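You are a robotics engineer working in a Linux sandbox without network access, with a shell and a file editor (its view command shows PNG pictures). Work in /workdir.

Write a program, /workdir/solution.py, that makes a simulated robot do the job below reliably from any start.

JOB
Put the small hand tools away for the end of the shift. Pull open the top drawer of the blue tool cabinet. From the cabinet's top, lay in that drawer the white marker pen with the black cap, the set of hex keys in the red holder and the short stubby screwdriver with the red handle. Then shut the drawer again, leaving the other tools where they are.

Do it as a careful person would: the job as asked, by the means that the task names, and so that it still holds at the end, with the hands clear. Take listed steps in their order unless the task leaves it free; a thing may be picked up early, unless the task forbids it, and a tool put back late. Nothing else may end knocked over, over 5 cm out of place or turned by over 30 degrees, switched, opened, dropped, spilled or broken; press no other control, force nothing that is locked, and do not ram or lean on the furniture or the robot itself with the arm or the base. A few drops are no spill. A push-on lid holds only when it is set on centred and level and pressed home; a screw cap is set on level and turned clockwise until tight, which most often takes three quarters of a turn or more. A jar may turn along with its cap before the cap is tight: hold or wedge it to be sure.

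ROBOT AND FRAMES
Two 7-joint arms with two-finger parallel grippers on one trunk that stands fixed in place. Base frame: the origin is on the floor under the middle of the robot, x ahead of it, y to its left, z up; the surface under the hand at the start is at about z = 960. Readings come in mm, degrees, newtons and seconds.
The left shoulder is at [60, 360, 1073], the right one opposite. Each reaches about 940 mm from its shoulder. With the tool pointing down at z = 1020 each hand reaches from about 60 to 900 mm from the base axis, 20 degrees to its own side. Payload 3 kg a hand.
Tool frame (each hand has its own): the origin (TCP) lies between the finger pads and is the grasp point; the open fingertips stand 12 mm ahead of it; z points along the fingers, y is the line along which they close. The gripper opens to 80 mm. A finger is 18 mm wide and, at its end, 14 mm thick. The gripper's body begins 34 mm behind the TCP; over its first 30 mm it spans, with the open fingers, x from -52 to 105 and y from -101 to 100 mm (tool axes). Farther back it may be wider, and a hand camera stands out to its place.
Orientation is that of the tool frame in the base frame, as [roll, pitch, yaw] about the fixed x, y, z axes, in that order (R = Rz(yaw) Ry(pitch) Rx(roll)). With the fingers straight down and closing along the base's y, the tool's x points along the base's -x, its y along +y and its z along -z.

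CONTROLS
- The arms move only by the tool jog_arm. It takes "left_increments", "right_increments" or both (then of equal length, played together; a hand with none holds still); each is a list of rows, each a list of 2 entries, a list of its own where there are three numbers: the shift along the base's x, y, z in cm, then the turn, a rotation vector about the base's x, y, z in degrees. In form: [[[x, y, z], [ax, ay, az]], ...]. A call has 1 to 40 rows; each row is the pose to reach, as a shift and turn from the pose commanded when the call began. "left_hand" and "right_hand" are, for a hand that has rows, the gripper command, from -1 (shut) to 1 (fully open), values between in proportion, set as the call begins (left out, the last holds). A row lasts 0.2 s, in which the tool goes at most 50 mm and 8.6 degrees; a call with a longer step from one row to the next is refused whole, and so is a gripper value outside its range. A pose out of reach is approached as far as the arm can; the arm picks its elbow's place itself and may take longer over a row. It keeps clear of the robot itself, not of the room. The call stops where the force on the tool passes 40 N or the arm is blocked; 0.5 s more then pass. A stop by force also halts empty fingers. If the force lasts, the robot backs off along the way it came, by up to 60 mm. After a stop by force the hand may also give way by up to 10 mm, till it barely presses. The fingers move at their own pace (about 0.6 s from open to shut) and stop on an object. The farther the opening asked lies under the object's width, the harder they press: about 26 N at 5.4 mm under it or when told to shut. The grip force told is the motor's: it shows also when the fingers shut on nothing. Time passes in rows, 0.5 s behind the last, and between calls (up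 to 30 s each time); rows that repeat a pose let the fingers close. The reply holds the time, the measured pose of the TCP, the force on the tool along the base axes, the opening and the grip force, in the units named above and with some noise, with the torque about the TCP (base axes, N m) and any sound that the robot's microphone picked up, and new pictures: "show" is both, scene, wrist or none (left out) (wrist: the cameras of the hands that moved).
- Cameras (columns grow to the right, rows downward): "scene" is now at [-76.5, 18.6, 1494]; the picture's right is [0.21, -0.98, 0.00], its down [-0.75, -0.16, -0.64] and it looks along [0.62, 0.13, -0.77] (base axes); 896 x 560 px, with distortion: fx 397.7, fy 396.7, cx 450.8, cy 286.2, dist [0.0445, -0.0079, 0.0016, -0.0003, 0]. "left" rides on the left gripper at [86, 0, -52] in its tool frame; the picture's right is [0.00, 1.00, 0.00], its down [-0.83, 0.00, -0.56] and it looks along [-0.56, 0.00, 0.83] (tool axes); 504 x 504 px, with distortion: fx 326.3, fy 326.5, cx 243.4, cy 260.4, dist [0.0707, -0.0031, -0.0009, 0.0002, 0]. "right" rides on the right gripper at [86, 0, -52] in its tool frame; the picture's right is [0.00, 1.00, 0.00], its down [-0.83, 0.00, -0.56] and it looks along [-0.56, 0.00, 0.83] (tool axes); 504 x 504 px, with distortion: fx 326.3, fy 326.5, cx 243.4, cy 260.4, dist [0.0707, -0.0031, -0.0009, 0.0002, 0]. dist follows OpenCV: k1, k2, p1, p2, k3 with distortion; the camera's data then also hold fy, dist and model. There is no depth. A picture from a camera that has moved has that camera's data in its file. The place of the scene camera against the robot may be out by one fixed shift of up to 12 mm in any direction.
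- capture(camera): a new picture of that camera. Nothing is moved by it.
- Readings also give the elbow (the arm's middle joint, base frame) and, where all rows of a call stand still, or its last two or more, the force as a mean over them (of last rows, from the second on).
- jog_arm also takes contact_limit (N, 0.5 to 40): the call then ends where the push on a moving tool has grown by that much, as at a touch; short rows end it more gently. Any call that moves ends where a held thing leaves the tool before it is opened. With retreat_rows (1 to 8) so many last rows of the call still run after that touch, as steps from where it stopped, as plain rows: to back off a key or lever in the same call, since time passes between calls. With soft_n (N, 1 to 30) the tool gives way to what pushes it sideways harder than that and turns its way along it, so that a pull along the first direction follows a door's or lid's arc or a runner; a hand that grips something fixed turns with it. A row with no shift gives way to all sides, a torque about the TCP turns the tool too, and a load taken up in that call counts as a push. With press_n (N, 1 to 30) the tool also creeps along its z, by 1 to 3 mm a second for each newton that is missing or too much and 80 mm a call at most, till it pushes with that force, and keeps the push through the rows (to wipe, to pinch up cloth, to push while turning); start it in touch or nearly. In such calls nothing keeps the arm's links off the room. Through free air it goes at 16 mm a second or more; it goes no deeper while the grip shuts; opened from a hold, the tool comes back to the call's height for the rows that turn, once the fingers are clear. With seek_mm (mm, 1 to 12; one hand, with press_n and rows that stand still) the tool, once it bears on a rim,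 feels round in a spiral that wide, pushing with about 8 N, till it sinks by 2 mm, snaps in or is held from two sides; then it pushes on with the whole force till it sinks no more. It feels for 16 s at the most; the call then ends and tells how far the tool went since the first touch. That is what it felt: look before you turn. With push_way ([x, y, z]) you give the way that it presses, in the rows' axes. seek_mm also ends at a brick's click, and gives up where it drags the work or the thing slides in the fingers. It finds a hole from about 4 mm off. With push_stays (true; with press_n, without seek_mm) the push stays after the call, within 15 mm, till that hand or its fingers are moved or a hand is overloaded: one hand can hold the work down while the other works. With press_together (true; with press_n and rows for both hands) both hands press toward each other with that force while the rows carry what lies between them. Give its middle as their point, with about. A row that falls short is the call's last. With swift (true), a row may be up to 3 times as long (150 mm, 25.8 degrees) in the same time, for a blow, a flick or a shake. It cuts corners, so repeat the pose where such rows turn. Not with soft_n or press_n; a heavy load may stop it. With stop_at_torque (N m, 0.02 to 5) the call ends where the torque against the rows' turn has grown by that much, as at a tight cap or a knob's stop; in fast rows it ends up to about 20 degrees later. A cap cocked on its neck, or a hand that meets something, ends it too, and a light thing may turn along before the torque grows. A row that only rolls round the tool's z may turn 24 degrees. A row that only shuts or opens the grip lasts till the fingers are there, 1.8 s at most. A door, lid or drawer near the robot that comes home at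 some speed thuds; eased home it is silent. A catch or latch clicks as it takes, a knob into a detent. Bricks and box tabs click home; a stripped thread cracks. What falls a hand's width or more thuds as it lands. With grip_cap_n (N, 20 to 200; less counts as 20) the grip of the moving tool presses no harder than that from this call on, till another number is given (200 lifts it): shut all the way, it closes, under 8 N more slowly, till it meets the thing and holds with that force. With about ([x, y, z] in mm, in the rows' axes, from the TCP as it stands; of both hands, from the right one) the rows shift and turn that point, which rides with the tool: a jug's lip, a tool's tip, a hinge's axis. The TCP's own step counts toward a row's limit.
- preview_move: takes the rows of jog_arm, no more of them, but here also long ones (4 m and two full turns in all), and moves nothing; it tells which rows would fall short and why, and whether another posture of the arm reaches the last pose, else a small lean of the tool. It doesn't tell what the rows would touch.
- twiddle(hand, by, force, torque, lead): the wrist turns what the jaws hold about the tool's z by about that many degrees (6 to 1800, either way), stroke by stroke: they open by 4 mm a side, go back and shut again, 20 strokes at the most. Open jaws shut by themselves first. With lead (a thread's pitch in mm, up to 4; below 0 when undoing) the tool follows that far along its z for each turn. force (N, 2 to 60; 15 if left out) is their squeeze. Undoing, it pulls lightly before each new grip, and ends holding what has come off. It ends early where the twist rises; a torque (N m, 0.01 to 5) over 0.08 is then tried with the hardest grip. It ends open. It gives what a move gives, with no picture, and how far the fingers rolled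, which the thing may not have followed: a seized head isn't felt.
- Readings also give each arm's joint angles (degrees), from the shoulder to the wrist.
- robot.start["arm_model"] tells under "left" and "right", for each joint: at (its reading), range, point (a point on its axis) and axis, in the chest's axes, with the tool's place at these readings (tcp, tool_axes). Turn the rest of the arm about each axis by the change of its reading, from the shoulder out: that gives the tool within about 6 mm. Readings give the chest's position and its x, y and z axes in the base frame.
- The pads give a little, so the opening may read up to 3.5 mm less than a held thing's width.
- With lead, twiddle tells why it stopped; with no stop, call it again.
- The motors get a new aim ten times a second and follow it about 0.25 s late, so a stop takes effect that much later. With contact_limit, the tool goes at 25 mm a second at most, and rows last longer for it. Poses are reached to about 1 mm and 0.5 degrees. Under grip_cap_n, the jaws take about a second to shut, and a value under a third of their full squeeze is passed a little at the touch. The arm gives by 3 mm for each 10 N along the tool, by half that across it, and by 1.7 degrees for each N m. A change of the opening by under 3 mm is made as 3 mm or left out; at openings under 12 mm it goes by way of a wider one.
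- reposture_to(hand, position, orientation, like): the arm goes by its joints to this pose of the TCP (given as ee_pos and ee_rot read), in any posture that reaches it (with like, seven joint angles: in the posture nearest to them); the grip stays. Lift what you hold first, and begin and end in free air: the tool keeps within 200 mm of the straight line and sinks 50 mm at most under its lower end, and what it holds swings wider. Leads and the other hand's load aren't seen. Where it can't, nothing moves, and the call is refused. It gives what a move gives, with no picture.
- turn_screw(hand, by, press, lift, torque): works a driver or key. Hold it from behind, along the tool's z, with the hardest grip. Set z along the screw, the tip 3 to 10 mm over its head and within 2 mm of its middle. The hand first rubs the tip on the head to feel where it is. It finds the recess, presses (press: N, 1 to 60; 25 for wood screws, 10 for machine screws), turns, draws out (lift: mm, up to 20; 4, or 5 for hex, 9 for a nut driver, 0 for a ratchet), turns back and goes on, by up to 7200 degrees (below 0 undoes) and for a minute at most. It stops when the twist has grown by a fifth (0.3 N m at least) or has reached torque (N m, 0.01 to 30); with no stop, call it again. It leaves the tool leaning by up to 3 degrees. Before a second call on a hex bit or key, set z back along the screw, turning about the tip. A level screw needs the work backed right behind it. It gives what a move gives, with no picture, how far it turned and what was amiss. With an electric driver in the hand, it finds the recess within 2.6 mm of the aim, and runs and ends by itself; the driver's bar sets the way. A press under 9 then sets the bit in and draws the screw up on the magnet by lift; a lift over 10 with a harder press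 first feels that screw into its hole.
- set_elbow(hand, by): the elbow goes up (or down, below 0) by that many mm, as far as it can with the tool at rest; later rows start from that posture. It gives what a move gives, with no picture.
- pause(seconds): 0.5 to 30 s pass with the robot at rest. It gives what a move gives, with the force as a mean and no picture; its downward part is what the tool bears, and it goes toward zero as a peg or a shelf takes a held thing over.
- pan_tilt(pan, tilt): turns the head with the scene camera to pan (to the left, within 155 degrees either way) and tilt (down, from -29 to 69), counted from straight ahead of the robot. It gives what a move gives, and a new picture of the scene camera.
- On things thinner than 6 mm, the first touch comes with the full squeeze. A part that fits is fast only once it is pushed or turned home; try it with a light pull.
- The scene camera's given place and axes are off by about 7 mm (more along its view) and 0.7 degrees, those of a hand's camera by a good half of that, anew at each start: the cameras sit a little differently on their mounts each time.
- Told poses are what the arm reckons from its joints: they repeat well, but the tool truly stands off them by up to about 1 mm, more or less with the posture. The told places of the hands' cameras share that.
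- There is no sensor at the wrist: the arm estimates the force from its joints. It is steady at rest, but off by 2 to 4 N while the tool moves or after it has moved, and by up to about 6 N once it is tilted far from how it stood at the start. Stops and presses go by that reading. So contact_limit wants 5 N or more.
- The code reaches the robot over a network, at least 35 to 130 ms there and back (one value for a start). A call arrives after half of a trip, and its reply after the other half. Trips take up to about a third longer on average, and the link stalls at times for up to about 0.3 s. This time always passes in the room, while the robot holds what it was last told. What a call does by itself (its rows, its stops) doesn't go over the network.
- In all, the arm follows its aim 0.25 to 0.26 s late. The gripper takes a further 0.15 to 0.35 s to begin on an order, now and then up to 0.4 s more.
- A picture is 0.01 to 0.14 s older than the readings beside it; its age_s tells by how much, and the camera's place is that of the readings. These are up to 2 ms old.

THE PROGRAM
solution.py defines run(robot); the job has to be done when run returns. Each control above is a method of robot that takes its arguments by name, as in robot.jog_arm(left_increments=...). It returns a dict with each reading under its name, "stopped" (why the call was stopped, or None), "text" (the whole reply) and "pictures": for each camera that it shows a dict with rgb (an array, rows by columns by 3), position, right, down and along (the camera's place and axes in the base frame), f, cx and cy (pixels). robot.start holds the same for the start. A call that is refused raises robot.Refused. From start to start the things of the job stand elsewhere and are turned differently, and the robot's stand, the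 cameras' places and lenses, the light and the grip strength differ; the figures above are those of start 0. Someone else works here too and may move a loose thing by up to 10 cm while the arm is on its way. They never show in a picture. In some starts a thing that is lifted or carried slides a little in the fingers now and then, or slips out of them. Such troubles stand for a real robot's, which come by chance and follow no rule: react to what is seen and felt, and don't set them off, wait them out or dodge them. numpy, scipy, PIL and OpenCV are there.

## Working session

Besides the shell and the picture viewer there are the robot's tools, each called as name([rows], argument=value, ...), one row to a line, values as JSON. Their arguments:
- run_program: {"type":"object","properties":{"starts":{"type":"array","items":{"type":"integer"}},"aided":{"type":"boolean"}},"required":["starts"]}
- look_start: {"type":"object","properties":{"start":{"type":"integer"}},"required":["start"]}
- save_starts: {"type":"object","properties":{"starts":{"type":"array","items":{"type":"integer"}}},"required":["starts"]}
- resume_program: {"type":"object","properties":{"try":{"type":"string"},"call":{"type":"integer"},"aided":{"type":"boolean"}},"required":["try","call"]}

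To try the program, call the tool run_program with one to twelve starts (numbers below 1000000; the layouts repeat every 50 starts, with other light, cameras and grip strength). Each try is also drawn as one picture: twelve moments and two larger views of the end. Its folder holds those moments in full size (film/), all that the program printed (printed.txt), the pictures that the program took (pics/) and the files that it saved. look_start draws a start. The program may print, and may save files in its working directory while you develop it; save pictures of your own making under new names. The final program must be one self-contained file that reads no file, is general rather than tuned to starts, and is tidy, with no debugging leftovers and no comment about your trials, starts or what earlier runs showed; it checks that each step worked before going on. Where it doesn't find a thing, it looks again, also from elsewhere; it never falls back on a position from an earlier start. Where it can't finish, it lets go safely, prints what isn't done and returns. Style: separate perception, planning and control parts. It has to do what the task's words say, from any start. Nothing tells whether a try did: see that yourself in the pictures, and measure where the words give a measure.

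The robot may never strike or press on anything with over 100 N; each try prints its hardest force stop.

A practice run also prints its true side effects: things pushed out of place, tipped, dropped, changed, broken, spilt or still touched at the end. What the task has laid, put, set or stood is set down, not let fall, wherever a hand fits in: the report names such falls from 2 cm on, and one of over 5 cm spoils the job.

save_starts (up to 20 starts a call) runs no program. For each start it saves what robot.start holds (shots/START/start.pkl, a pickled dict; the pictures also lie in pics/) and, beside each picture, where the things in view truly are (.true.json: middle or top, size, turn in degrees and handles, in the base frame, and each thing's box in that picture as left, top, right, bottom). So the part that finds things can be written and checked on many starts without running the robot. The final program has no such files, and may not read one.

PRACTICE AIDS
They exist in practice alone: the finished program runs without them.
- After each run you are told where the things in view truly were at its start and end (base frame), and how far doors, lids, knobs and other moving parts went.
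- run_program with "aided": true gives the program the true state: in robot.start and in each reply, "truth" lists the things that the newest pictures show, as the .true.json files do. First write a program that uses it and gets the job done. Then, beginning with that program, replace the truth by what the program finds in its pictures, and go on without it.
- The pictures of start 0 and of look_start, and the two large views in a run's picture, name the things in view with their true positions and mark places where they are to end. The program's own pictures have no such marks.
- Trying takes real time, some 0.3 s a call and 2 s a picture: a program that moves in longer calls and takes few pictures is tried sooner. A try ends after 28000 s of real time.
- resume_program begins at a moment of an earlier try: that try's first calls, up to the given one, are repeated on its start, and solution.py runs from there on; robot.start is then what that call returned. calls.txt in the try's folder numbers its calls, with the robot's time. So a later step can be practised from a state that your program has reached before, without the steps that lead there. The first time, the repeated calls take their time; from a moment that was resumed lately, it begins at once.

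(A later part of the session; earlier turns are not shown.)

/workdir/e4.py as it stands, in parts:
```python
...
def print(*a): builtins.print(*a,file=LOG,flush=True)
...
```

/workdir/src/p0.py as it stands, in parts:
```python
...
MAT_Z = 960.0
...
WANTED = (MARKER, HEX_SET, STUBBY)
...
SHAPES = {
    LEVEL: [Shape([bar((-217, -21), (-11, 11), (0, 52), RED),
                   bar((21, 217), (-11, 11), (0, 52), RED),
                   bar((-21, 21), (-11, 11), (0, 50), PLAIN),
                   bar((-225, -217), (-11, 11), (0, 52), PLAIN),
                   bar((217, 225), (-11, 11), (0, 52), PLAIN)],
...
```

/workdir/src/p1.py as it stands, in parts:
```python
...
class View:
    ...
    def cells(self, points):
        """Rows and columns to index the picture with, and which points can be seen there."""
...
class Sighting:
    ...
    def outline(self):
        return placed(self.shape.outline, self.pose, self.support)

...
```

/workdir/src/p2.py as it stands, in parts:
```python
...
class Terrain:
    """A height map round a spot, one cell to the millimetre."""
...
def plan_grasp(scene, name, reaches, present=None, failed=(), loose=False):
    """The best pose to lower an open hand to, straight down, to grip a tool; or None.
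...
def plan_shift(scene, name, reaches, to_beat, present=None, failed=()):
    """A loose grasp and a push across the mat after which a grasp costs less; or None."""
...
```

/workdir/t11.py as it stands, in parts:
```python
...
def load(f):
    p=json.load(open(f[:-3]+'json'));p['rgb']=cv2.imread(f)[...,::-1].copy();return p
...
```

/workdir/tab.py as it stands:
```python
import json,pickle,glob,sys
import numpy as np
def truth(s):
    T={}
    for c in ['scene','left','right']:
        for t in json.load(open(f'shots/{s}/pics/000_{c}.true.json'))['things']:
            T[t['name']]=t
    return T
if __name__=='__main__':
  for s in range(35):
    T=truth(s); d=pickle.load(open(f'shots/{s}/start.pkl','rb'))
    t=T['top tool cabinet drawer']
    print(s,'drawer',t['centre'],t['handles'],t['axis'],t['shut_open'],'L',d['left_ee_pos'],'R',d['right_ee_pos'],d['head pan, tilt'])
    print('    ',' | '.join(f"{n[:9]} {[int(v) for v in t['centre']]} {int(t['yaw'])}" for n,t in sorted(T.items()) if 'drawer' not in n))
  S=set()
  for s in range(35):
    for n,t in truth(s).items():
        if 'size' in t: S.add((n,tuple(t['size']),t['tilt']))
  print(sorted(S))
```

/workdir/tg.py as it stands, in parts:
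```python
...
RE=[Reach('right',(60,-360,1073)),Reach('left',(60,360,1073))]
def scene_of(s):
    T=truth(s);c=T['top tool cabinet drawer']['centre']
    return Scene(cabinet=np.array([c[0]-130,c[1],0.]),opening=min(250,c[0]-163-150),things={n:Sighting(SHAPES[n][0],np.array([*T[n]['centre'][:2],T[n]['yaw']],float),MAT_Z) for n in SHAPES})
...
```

run_program(starts=[71,80,110,129,133,121,107,117,120,52], aided=true)

```text
start 71: the program ran to its end; ended at 246 s after 104 calls; force stops 0; side effects: none; picture: runs/025_start71/film.png
truly, at the start (base frame, mm): top tool cabinet drawer middle [621.0, 100.0, 872.0], slid to 0.0 (shut 0.0, open 375.0); marker pen middle [544.0, -144.0, 969.0], turned -66.0 degrees; hex key set middle [691.0, -141.0, 974.0], turned -104.0 degrees; stubby screwdriver middle [868.0, -49.0, 976.0], turned -108.0 degrees; hex key middle [559.0, 398.0, 962.0], turned 7.0 degrees; spirit level middle [683.0, 199.0, 986.0], turned -83.0 degrees; wire brush middle [538.0, 176.0, 980.0], turned -83.0 degrees; flat screwdriver middle [792.0, 243.0, 975.0], turned -95.0 degrees
truly, at the end (base frame, mm): top tool cabinet drawer middle [621.0, 100.0, 872.0], slid to -0.0 (shut 0.0, open 375.0); marker pen middle [628.0, 101.0, 861.0], turned 0.0 degrees; hex key set middle [605.0, 0.0, 866.0], turned 179.0 degrees; stubby screwdriver middle [589.0, 203.0, 869.0], turned 36.0 degrees; hex key middle [559.0, 398.0, 962.0], turned 7.0 degrees
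truly, parts that move: top tool cabinet drawer slides from 0 (shut) to 375 (open) mm: 0 at the start, 0 to 249.3 on the way, -0 at the end; second tool cabinet drawer slides from 0 (shut) to 375 (open) mm: 0 at the start, 0 to 0 on the way, 0 at the end; third tool cabinet drawer slides from 0 (shut) to 375 (open) mm: 0 at the start, 0 to 0 on the way, 0 at the end; fourth tool cabinet drawer slides from 0 (shut) to 375 (open) mm: 0 at the start, 0 to 0 on the way, 0 at the end
The three tools are in the shut drawer.

start 80: the program ran to its end; ended at 286 s after 127 calls; force stops 0; side effects: none; picture: runs/025_start80/film.png
truly, at the start (base frame, mm): top tool cabinet drawer middle [571.0, 0.0, 872.0], slid to 0.0 (shut 0.0, open 375.0); marker pen middle [574.0, -200.0, 969.0], turned 11.0 degrees; hex key set middle [777.0, -139.0, 974.0], turned -95.0 degrees; stubby screwdriver middle [841.0, -112.0, 976.0], turned -92.0 degrees; hex key middle [509.0, 298.0, 962.0], turned 7.0 degrees; spirit level middle [688.0, 66.0, 986.0], turned -83.0 degrees; wire brush middle [488.0, 76.0, 980.0], turned -82.0 degrees; flat screwdriver middle [797.0, 110.0, 975.0], turned -95.0 degrees
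truly, at the end (base frame, mm): top tool cabinet drawer middle [571.0, 0.0, 872.0], slid to -0.0 (shut 0.0, open 375.0); marker pen middle [575.0, -8.0, 861.0], turned 0.0 degrees; hex key set middle [567.0, 102.0, 866.0], turned -180.0 degrees; stubby screwdriver middle [546.0, -98.0, 869.0], turned -2.0 degrees; hex key middle [509.0, 298.0, 962.0], turned 7.0 degrees
truly, parts that move: top tool cabinet drawer slides from 0 (shut) to 375 (open) mm: 0 at the start, 0 to 247.5 on the way, -0 at the end; second tool cabinet drawer slides from 0 (shut) to 375 (open) mm: 0 at the start, 0 to 0 on the way, 0 at the end; third tool cabinet drawer slides from 0 (shut) to 375 (open) mm: 0 at the start, 0 to 0 on the way, 0 at the end; fourth tool cabinet drawer slides from 0 (shut) to 375 (open) mm: 0 at the start, 0 to 0 on the way, 0 at the end
The three tools are in the shut drawer.

start 110: the program ran to its end; ended at 243 s after 99 calls; force stops 0; side effects: none; picture: runs/025_start110/film.png
truly, at the start (base frame, mm): top tool cabinet drawer middle [571.0, 50.0, 872.0], slid to 0.0 (shut 0.0, open 375.0); marker pen middle [585.0, -215.0, 969.0], turned 27.0 degrees; hex key set middle [844.0, -26.0, 974.0], turned 119.0 degrees; stubby screwdriver middle [805.0, -158.0, 976.0], turned -105.0 degrees; spirit level middle [639.0, 149.0, 986.0], turned -83.0 degrees; wire brush middle [488.0, 126.0, 980.0], turned -82.0 degrees; hex key middle [509.0, 348.0, 962.0], turned 7.0 degrees; flat screwdriver middle [749.0, 193.0, 975.0], turned -95.0 degrees
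truly, at the end (base frame, mm): top tool cabinet drawer middle [571.0, 50.0, 872.0], slid to -0.0 (shut 0.0, open 375.0); marker pen middle [578.0, 67.0, 861.0], turned -1.0 degrees; hex key set middle [616.0, -38.0, 866.0], turned 179.0 degrees; stubby screwdriver middle [578.0, 172.0, 869.0], turned 177.0 degrees; hex key middle [509.0, 348.0, 962.0], turned 7.0 degrees
truly, parts that move: top tool cabinet drawer slides from 0 (shut) to 375 (open) mm: 0 at the start, 0 to 245 on the way, -0 at the end; second tool cabinet drawer slides from 0 (shut) to 375 (open) mm: 0 at the start, 0 to 0 on the way, 0 at the end; third tool cabinet drawer slides from 0 (shut) to 375 (open) mm: 0 at the start, 0 to 0 on the way, 0 at the end; fourth tool cabinet drawer slides from 0 (shut) to 375 (open) mm: 0 at the start, 0 to 0 on the way, 0 at the end
The three tools are in the shut drawer.

start 129: the program ran to its end; ended at 253 s after 99 calls; force stops 0; side effects: none; picture: runs/025_start129/film.png
truly, at the start (base frame, mm): top tool cabinet drawer middle [571.0, 50.0, 872.0], slid to 0.0 (shut 0.0, open 375.0); marker pen middle [610.0, 23.0, 969.0], turned 64.0 degrees; hex key set middle [817.0, -205.0, 974.0], turned 74.0 degrees; stubby screwdriver middle [844.0, -14.0, 976.0], turned -117.0 degrees; hex key middle [509.0, 348.0, 962.0], turned 7.0 degrees; spirit level middle [711.0, 149.0, 986.0], turned -83.0 degrees; wire brush middle [488.0, 126.0, 980.0], turned -83.0 degrees; flat screwdriver middle [820.0, 193.0, 975.0], turned -95.0 degrees
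truly, at the end (base frame, mm): top tool cabinet drawer middle [571.0, 50.0, 872.0], slid to -0.0 (shut 0.0, open 375.0); marker pen middle [575.0, -2.0, 861.0], turned -180.0 degrees; hex key set middle [604.0, 83.0, 866.0], turned 0.0 degrees; stubby screwdriver middle [547.0, -88.0, 869.0], turned 32.0 degrees; hex key middle [509.0, 348.0, 962.0], turned 7.0 degrees
truly, parts that move: top tool cabinet drawer slides from 0 (shut) to 375 (open) mm: 0 at the start, 0 to 247.9 on the way, -0 at the end; second tool cabinet drawer slides from 0 (shut) to 375 (open) mm: 0 at the start, 0 to 0 on the way, 0 at the end; third tool cabinet drawer slides from 0 (shut) to 375 (open) mm: 0 at the start, 0 to 0 on the way, 0 at the end; fourth tool cabinet drawer slides from 0 (shut) to 375 (open) mm: 0 at the start, 0 to 0 on the way, 0 at the end
The three tools are in the shut drawer.

start 133: the program ran to its end; ended at 242 s after 103 calls; force stops 0; side effects: none; picture: runs/025_start133/film.png
truly, at the start (base frame, mm): top tool cabinet drawer middle [571.0, 0.0, 872.0], slid to 0.0 (shut 0.0, open 375.0); marker pen middle [534.0, -187.0, 969.0], turned 65.0 degrees; hex key set middle [605.0, -191.0, 974.0], turned -88.0 degrees; stubby screwdriver middle [864.0, -86.0, 976.0], turned -86.0 degrees; wire brush middle [488.0, 76.0, 980.0], turned -82.0 degrees; hex key middle [509.0, 298.0, 962.0], turned 7.0 degrees; spirit level middle [688.0, 65.0, 986.0], turned -83.0 degrees; flat screwdriver middle [797.0, 109.0, 975.0], turned -95.0 degrees
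truly, at the end (base frame, mm): top tool cabinet drawer middle [571.0, 0.0, 872.0], slid to -0.0 (shut 0.0, open 375.0); marker pen middle [574.0, -2.0, 861.0], turned 1.0 degrees; hex key set middle [558.0, 97.0, 866.0], turned 180.0 degrees; stubby screwdriver middle [567.0, -96.0, 868.0], turned 10.0 degrees; hex key middle [509.0, 298.0, 962.0], turned 7.0 degrees
truly, parts that move: top tool cabinet drawer slides from 0 (shut) to 375 (open) mm: 0 at the start, 0 to 247.6 on the way, -0 at the end; second tool cabinet drawer slides from 0 (shut) to 375 (open) mm: 0 at the start, 0 to 0 on the way, 0 at the end; third tool cabinet drawer slides from 0 (shut) to 375 (open) mm: 0 at the start, 0 to 0 on the way, 0 at the end; fourth tool cabinet drawer slides from 0 (shut) to 375 (open) mm: 0 at the start, 0 to 0 on the way, 0 at the end
The three tools are in the shut drawer.

start 121: the program ran to its end; ended at 272 s after 111 calls; force stops 0; side effects: none; picture: runs/025_start121/film.png
truly, at the start (base frame, mm): top tool cabinet drawer middle [621.0, 100.0, 872.0], slid to 0.0 (shut 0.0, open 375.0); marker pen middle [544.0, -144.0, 969.0], turned -66.0 degrees; hex key set middle [691.0, -141.0, 974.0], turned -104.0 degrees; stubby screwdriver middle [868.0, -49.0, 976.0], turned -108.0 degrees; wire brush middle [538.0, 176.0, 980.0], turned -83.0 degrees; hex key middle [559.0, 398.0, 962.0], turned 7.0 degrees; spirit level middle [683.0, 199.0, 986.0], turned -83.0 degrees; flat screwdriver middle [792.0, 243.0, 975.0], turned -95.0 degrees
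truly, at the end (base frame, mm): top tool cabinet drawer middle [621.0, 100.0, 872.0], slid to -0.0 (shut 0.0, open 375.0); marker pen middle [623.0, 102.0, 861.0], turned 180.0 degrees; hex key set middle [608.0, -1.0, 866.0], turned -180.0 degrees; stubby screwdriver middle [646.0, 188.0, 868.0], turned -159.0 degrees; hex key middle [559.0, 398.0, 962.0], turned 7.0 degrees
truly, parts that move: top tool cabinet drawer slides from 0 (shut) to 375 (open) mm: 0 at the start, 0 to 249 on the way, -0 at the end; second tool cabinet drawer slides from 0 (shut) to 375 (open) mm: 0 at the start, 0 to 0 on the way, 0 at the end; third tool cabinet drawer slides from 0 (shut) to 375 (open) mm: 0 at the start, 0 to 0 on the way, 0 at the end; fourth tool cabinet drawer slides from 0 (shut) to 375 (open) mm: 0 at the start, 0 to 0 on the way, 0 at the end
The three tools are in the shut drawer.

start 107: the program ran to its end; ended at 270 s after 116 calls; force stops 0; side effects: none; picture: runs/025_start107/film.png
truly, at the start (base frame, mm): top tool cabinet drawer middle [621.0, 50.0, 872.0], slid to 0.0 (shut 0.0, open 375.0); marker pen middle [758.0, -268.0, 969.0], turned -177.0 degrees; hex key set middle [870.0, -220.0, 974.0], turned 179.0 degrees; stubby screwdriver middle [757.0, -220.0, 976.0], turned -5.0 degrees; wire brush middle [538.0, 126.0, 980.0], turned -82.0 degrees; spirit level middle [738.0, 118.0, 986.0], turned -83.0 degrees; hex key middle [559.0, 348.0, 962.0], turned 7.0 degrees; flat screwdriver middle [847.0, 162.0, 975.0], turned -95.0 degrees
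truly, at the end (base frame, mm): top tool cabinet drawer middle [621.0, 50.0, 872.0], slid to -0.0 (shut 0.0, open 375.0); marker pen middle [620.0, 152.0, 861.0], turned -180.0 degrees; hex key set middle [604.0, 48.0, 866.0], turned 0.0 degrees; stubby screwdriver middle [640.0, -53.0, 869.0], turned 1.0 degrees; hex key middle [559.0, 348.0, 962.0], turned 7.0 degrees
truly, parts that move: top tool cabinet drawer slides from 0 (shut) to 375 (open) mm: 0 at the start, 0 to 248.8 on the way, -0 at the end; second tool cabinet drawer slides from 0 (shut) to 375 (open) mm: 0 at the start, 0 to 0 on the way, 0 at the end; third tool cabinet drawer slides from 0 (shut) to 375 (open) mm: 0 at the start, 0 to 0 on the way, 0 at the end; fourth tool cabinet drawer slides from 0 (shut) to 375 (open) mm: 0 at the start, 0 to 0 on the way, 0 at the end
The three tools are in the shut drawer.

start 117: the program ran to its end; ended at 305 s after 125 calls; force stops 0; side effects: none; picture: runs/025_start117/film.png
truly, at the start (base frame, mm): top tool cabinet drawer middle [571.0, 0.0, 872.0], slid to 0.0 (shut 0.0, open 375.0); marker pen middle [541.0, -314.0, 969.0], turned 174.0 degrees; hex key set middle [793.0, -233.0, 974.0], turned -127.0 degrees; stubby screwdriver middle [844.0, -7.0, 976.0], turned -95.0 degrees; spirit level middle [649.0, 99.0, 986.0], turned -83.0 degrees; wire brush middle [488.0, 76.0, 980.0], turned -83.0 degrees; hex key middle [509.0, 298.0, 962.0], turned 7.0 degrees; flat screwdriver middle [759.0, 143.0, 975.0], turned -95.0 degrees
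truly, at the end (base frame, mm): top tool cabinet drawer middle [571.0, 0.0, 872.0], slid to -0.0 (shut 0.0, open 375.0); marker pen middle [574.0, 2.0, 861.0], turned 180.0 degrees; hex key set middle [587.0, 105.0, 866.0], turned 179.0 degrees; stubby screwdriver middle [632.0, -80.0, 868.0], turned -4.0 degrees; hex key middle [509.0, 298.0, 962.0], turned 7.0 degrees
truly, parts that move: top tool cabinet drawer slides from 0 (shut) to 375 (open) mm: 0 at the start, 0 to 248.8 on the way, -0 at the end; second tool cabinet drawer slides from 0 (shut) to 375 (open) mm: 0 at the start, 0 to 0 on the way, 0 at the end; third tool cabinet drawer slides from 0 (shut) to 375 (open) mm: 0 at the start, 0 to 0 on the way, 0 at the end; fourth tool cabinet drawer slides from 0 (shut) to 375 (open) mm: 0 at the start, 0 to 0 on the way, 0 at the end
The three tools are in the shut drawer.

start 120: the program ran to its end; ended at 261 s after 102 calls; force stops 0; side effects: none; picture: runs/025_start120/film.png
truly, at the start (base frame, mm): top tool cabinet drawer middle [621.0, 0.0, 872.0], slid to 0.0 (shut 0.0, open 375.0); marker pen middle [629.0, -297.0, 969.0], turned -18.0 degrees; hex key set middle [764.0, -183.0, 974.0], turned 166.0 degrees; stubby screwdriver middle [887.0, 72.0, 976.0], turned 125.0 degrees; wire brush middle [538.0, 76.0, 980.0], turned -83.0 degrees; spirit level middle [676.0, 99.0, 986.0], turned -83.0 degrees; hex key middle [559.0, 298.0, 962.0], turned 7.0 degrees; flat screwdriver middle [785.0, 143.0, 975.0], turned -95.0 degrees
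truly, at the end (base frame, mm): top tool cabinet drawer middle [621.0, 0.0, 872.0], slid to -0.0 (shut 0.0, open 375.0); marker pen middle [631.0, -2.0, 861.0], turned 0.0 degrees; hex key set middle [639.0, -102.0, 866.0], turned 0.0 degrees; stubby screwdriver middle [592.0, 73.0, 869.0], turned -23.0 degrees; hex key middle [559.0, 298.0, 962.0], turned 7.0 degrees
truly, parts that move: top tool cabinet drawer slides from 0 (shut) to 375 (open) mm: 0 at the start, 0 to 247.9 on the way, -0 at the end; second tool cabinet drawer slides from 0 (shut) to 375 (open) mm: 0 at the start, 0 to 0 on the way, 0 at the end; third tool cabinet drawer slides from 0 (shut) to 375 (open) mm: 0 at the start, 0 to 0 on the way, 0 at the end; fourth tool cabinet drawer slides from 0 (shut) to 375 (open) mm: 0 at the start, 0 to 0 on the way, 0 at the end
The three tools are in the shut drawer.

start 52: the program ran to its end; ended at 226 s after 96 calls; force stops 0; side effects: none; picture: runs/025_start52/film.png
truly, at the start (base frame, mm): top tool cabinet drawer middle [571.0, 50.0, 872.0], slid to 0.0 (shut 0.0, open 375.0); marker pen middle [718.0, -182.0, 969.0], turned -72.0 degrees; hex key set middle [842.0, -230.0, 974.0], turned -132.0 degrees; stubby screwdriver middle [810.0, 3.0, 976.0], turned -119.0 degrees; hex key middle [509.0, 348.0, 962.0], turned 7.0 degrees; spirit level middle [657.0, 149.0, 986.0], turned -83.0 degrees; flat screwdriver middle [766.0, 193.0, 975.0], turned -95.0 degrees; wire brush middle [488.0, 126.0, 980.0], turned -83.0 degrees
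truly, at the end (base frame, mm): top tool cabinet drawer middle [571.0, 50.0, 872.0], slid to -0.0 (shut 0.0, open 375.0); marker pen middle [575.0, 51.0, 861.0], turned 0.0 degrees; hex key set middle [603.0, 135.0, 866.0], turned 180.0 degrees; stubby screwdriver middle [602.0, -34.0, 869.0], turned -179.0 degrees; hex key middle [509.0, 348.0, 962.0], turned 7.0 degrees
truly, parts that move: top tool cabinet drawer slides from 0 (shut) to 375 (open) mm: 0 at the start, 0 to 249.3 on the way, -0 at the end; second tool cabinet drawer slides from 0 (shut) to 375 (open) mm: 0 at the start, 0 to 0 on the way, 0 at the end; third tool cabinet drawer slides from 0 (shut) to 375 (open) mm: 0 at the start, 0 to 0 on the way, 0 at the end; fourth tool cabinet drawer slides from 0 (shut) to 375 (open) mm: 0 at the start, 0 to 0 on the way, 0 at the end
The three tools are in the shut drawer.
```

```bash
cd /workdir && python sm.py 25; grep -h "REFUSED" runs/025*/log.txt | cut -c1-200| head; grep -h "STRAIGHTEN goal" runs/025*/log.txt | cut -d' ' -f3- | tr '\n' ' '
```

```text
025_start107 noplan 
  HEX [r c2.1 p21] BOT3 m0.82 e[0,1] low0.0 
  STUB [r c3.4 p14 gap4] BOT6 GONE m-1.00 e[42,-82] [r c1.4 p14] BOT9 m0.78 e[0,0] low0.0 
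  MARK [r c2.2 p7 push[-2, 35, 0]] BOT12 m0.55 e[-2,-2] [r c2.0 p7 gap10] BOT15 m0.56 e[-2,-2] low0.9 
025_start110 
  MARK [r c1.1 p14] BOT3 m0.61 e[-2,0] low0.1 
  HEX str [l c6.9 p-28 r8] BOT6 m-0.11 e[1,-1] low-0.4 
  STUB str [r c3.1 p-21] BOT9 m0.48 e[0,0] low0.2 str 
025_start117 
  MARK [r c1.6 p14 push[4, 35, 0]] BOT3 m0.56 e[-1,0] [r c1.0 p14 gap10] BOT6 m0.53 e[-2,-1] low-0.2 
  HEX SEE8:stub(-2,-7,5)m0.93 [r c2.1 p0] BOT9 m0.27 e[0,1] low0.2 
  STUB str [l c7.3 p-28 r12 k12 push[-35, -5, 0]] BOT12 m0.83 e[1,1] [l c5.1 p-28 r6] BOT15 m0.79 e[3,1] low0.6 str str str 
025_start120 
  MARK [r c2.2 p14 gap10] BOT3 m0.63 e[-1,3] low0.2 
  HEX [r c1.7 p14] BOT6 m0.79 e[-1,1] low-0.1 
  STUB str [l c8.2 p42 k24] BOT9 m0.91 e[1,0] low0.5 str str 
025_start121 
  MARK [r c1.2 p14] BOT3 m0.67 e[2,0] low-0.0 
  HEX [r c1.4 p14] BOT6 m0.61 e[0,-1] low0.4 
  STUB [r c7.6 p-28 r-18 push[-19, 5, 0]] BOT10 m0.52 e[0,0] [r c9.2 p-28 r-6 k-24 gap19] BOT13 m0.63 e[0,0] low0.6 str 
025_start129 
  MARK str [l c1.7 p7] BOT3 m0.56 e[-2,2] low2.0 
  HEX str SEE5:stub(0,-7,0)m0.69 [r c2.7 p-14] BOT6 m-0.04 e[1,3] low0.4 
  STUB [r c8.4 p42 k-36 gap19] BOT9 m0.91 e[1,0] low0.2 
025_start133 
  MARK [r c1.1 p14 gap10] BOT3 m0.70 e[-1,-2] low-0.1 
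  HEX [r c1.2 p14] BOT8 m0.72 e[0,0] low0.5 
  STUB [r c10.2 p42 r12 k-12 gap10] BOT11 m0.92 e[-1,1] low1.8 
025_start52 
  MARK [r c1.5 p14] BOT3 m0.60 e[-1,1] low0.4 
  HEX [r c2.9 p-21] BOT6 m-0.22 e[1,3] low-0.1 
  STUB [r c4.3 p-28] BOT9 m0.43 e[0,1] low0.1 str 
025_start71 
  MARK [r c1.2 p14 gap10] BOT3 GONE m-0.98 e[-73,-5] [r c1.3 p14] BOT6 m0.76 e[0,1] low-0.1 
  HEX [r c1.4 p14] BOT9 m0.76 e[1,2] low-0.2 
  STUB [r c8.3 p42 k-36 gap19] BOT12 m0.71 e[-1,1] low0.1 
025_start80 
  MARK [r c1.1 p14] BOT3 m0.67 e[-1,1] low2.2 
  HEX [r c7.1 p0 r4 gap7] BOT6 m0.58 e[0,1] SLIP[778.5,-127.8,1047.1] [r c8.9 p0 r4 gap7] BOT10 m0.57 e[0,1] low0.6 
  STUB [r c5.6 p-28 r-6 gap19] BOT13 m0.58 e[0,1] SLIP[856.1,-159.4,1055.9] [r c6.5 p42 r6] BOT16 m0.92 e[2,2] low6.4 str str 
[10, 38, 0, 57, -5, 65, -167] [8, 33, 4, 57, 2, 104, 18] [7, 34, 0, 54, 1, 98, 4] [26, 5, -10, 97, -2, 92, -12] [17, 41, 14, 55, 1, 57, -39] [-1, 38, 22, 56, 5, 78, -63] [6, -4, -2, 108, 3, 90, 11] [8, 35, 3, 56, -1, 90, -42] [12, 41, 17, 55, 5, 61, -46] [0, 6, 6, 96, 5, 91, 23] [19, 25, -4, 75, -5, 68, -149] [3, 48, 31, 54, -22, 41, -180] [26, -5, 3, 111, -14, 75, -81] [29, 28, -9, 65, -7, 95, -56] [1, 49, 37, 55, -26, 41, -182] [40, 17, -8, 84, -5, 81, -80] [0, 36, 14, 56, 4, 82, -63] [15, 44, 16, 55, -12, 48, -179] [19, -4, 4, 109, -9, 86, -41] [23, 3, -3, 102, -6, 78, -72] [14, 42, 0, 54, 41, 64, 92] [10, 26, 1, 70, 14, 86, 83] [-1, 39, 14, 54, 5, 71, -40] [16, 40, 13, 57, 6, 60, -32] [21, -5, -2, 111, 14, 75, 81] [34, 29, -16, 65, -4, 95, -58] [-5, 54, 52, 54, -39, 44, -180] [22, 5, -5, 97, 2, 92, 5] [14, 34, 7, 56, -2, 94, -67] [-5, 42, 26, 54, 6, 70, -68] 
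```

```bash
cd /workdir && cat tg.py | head -60; ls; ls shots | tr '\n' ' '
```

```text
import sys,time,types
exec(open('src/p0.py').read()+open('src/p1.py').read()+open('src/p2.py').read())
from tab import *
RE=[Reach('right',(60,-360,1073)),Reach('left',(60,360,1073))]
def scene_of(s):
    T=truth(s);c=T['top tool cabinet drawer']['centre']
    return Scene(cabinet=np.array([c[0]-130,c[1],0.]),opening=min(250,c[0]-163-150),things={n:Sighting(SHAPES[n][0],np.array([*T[n]['centre'][:2],T[n]['yaw']],float),MAT_Z) for n in SHAPES})
def desc(g,t):
    if g is None:return 'NONE'
    M=turn(Z,-t.pose[2])@g.orientation@TOOL_DOWN.T
    p,r,y=Rotation.from_matrix(M).as_euler('yxz',degrees=True)
    return f"{g.side[0]} c{g.cost:.1f} p{p:.0f} r{r:.0f} k{(y+90)%180-90:.0f} o{(g.opening-t.shape.hold.width)/2:.0f}"
if __name__=='__main__':
  tm=0
  for s in range(int(sys.argv[1]),int(sys.argv[2])):
    sc=scene_of(s);o=[]
    for n in WANTED:
        t0=time.time();g=plan_grasp(sc,n,RE);sh=plan_shift(sc,n,RE,g.cost-2 if g else 99) if g is None or g.cost>5 else None;t=sc.things.pop(n);d=desc(g,t)+(f' SHIFT[{desc(sh[0],t)} {sh[1][:2].round()}]' if sh else '')
        if g:
            L=Load.gripped(t,g.position,g.orientation);l=plan_laying(sc,L,RE[g.side=='left'])
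            if l is None:d+=' NOLAY'
            else:
                sc.things[n]=L.lying(l.position,l.orientation,DRAWER_FLOOR_Z);d+=f" L{l.cost:.1f}"
        tm=max(tm,time.time()-t0);o.append(d)
    print(s,' | '.join(x for x in o if 'SHIFT' in x or 'NO' in x or float(x.split()[1][1:])>4.5))
  print(tm)
__pycache__
build.sh
camu.py
ds.py
e1.py
e2.py
e3.py
e4.py
ed.py
kin.py
lg.sh
lib_motion.py
mont.py
pics
rp.py
runs
sh1.py
shots
sm.py
sm.sh
solution.py
src
start0
t1.py
t10.py
t11.py
t12.py
t13.py
t2.py
t3.py
t4.py
t5.py
t6.py
t7.py
t8.py
t9.py
tab.py
td.py
tg.py
tp.py
tv.py
u1.py
u10.py
u11.py
u2.py
u3.py
u4.py
u5.py
u6.py
u7.py
u8.py
u9.py
v
zoom.py
0 1 10 11 12 13 14 15 16 17 18 19 2 20 21 22 23 24 25 26 27 28 29 3 30 31 32 33 34 4 5 6 7 8 9 
```

```bash
cd /workdir && cat > mc.py <<'EOF'
# Monte Carlo: a wanted tool is moved by up to 10 cm; can all three still be planned?
exec(open('tg.py').read().split("if __name__")[0])
import pickle
def plan(sc,n):
    g=plan_grasp(sc,n,RE)
    if g is None or g.cost>5:
        sh=plan_shift(sc,n,RE,np.inf if g is None else g.cost-2.5)
        if sh: return sh
    return g,None
def free(sc,n,pose):
    t=replace(sc.things[n],pose=pose);T=Terrain(sc,pose,without=n);P=t.outline()
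    return (T.heights[T.cells(P)]==MAT_Z).all()
rng=np.random.default_rng(int(sys.argv[1]));bad=[];N=int(sys.argv[2]);costs=[]
for i in range(N):
    s=rng.integers(35);sc=scene_of(s);k=rng.integers(3);n=WANTED[k]
    for m in WANTED[:k]: del sc.things[m]
    for _ in range(100):
        a=rng.uniform(0,2*np.pi);d=rng.uniform(30,100)
        pose=sc.things[n].pose+[d*np.cos(a),d*np.sin(a),rng.uniform(-40,40)]
        if free(sc,n,pose): break
    else: continue
    sc.things[n].pose=pose;sc0=replace(sc,things={a:replace(b) for a,b in sc.things.items()})
    todo=list(WANTED[k:]);worst=0
    for rnd in range(3):
        for m in list(todo):
            for _ in range(4):
                g,push=plan(sc,m)
                if g is None: break
                if push is None: todo.remove(m);del sc.things[m];worst=max(worst,g.cost);break
                sc.things[m].pose=sc.things[m].pose+push
    costs.append(worst)
    if todo:
        bad.append((s,n,{a:b.pose for a,b in sc0.things.items()}));print(s,n[:4],'stuck',[t[:4] for t in todo],[sc.things[t].pose.round() for t in todo],'cab',sc.cabinet[:2],flush=True)
print(len(bad),'of',len(costs),'cost>7:',np.mean(np.array(costs)>7),'>10:',np.mean(np.array(costs)>10))
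pickle.dump(bad,open(f'v/bad{sys.argv[1]}.pkl','wb'))
EOF
(timeout 560 python mc.py 1 150 > v/mc1.txt 2>&1 &) ; timeout 560 python mc.py 2 150 > v/mc2.txt 2>&1; sleep 15; cat v/mc1.txt v/mc2.txt
```

```text
8 stub stuck ['stub'] [array([670., -44., -71.])] cab [391.  50.]
21 stub stuck ['stub'] [array([ 911.,  -55., -110.])] cab [491. 100.]
0 of 150 cost>7: 0.12666666666666668 >10: 0.013333333333333334
```

```bash
cd /workdir && sleep 45; cat v/mc1.txt; python - <<'EOF'
exec(open('tg.py').read().split("if __name__")[0])
import pickle
ims=[]
for s,n,P in pickle.load(open('v/bad1.pkl','rb')):
    sc=scene_of(s);sc.things={a:Sighting(SHAPES[a][0],p,MAT_Z) for a,p in P.items()}
    T=Terrain(sc,P[n]);im=np.clip((T.heights-940)*3.3,0,255).astype(np.uint8)[::-1,::-1][150:450,150:450]
    ims.append(im)
cv2.imwrite('v/a.png',np.hstack(ims))
EOF
```

```text
8 stub stuck ['stub'] [array([670., -44., -71.])] cab [391.  50.]
21 stub stuck ['stub'] [array([ 911.,  -55., -110.])] cab [491. 100.]
2 of 150 cost>7: 0.13333333333333333 >10: 0.02
```

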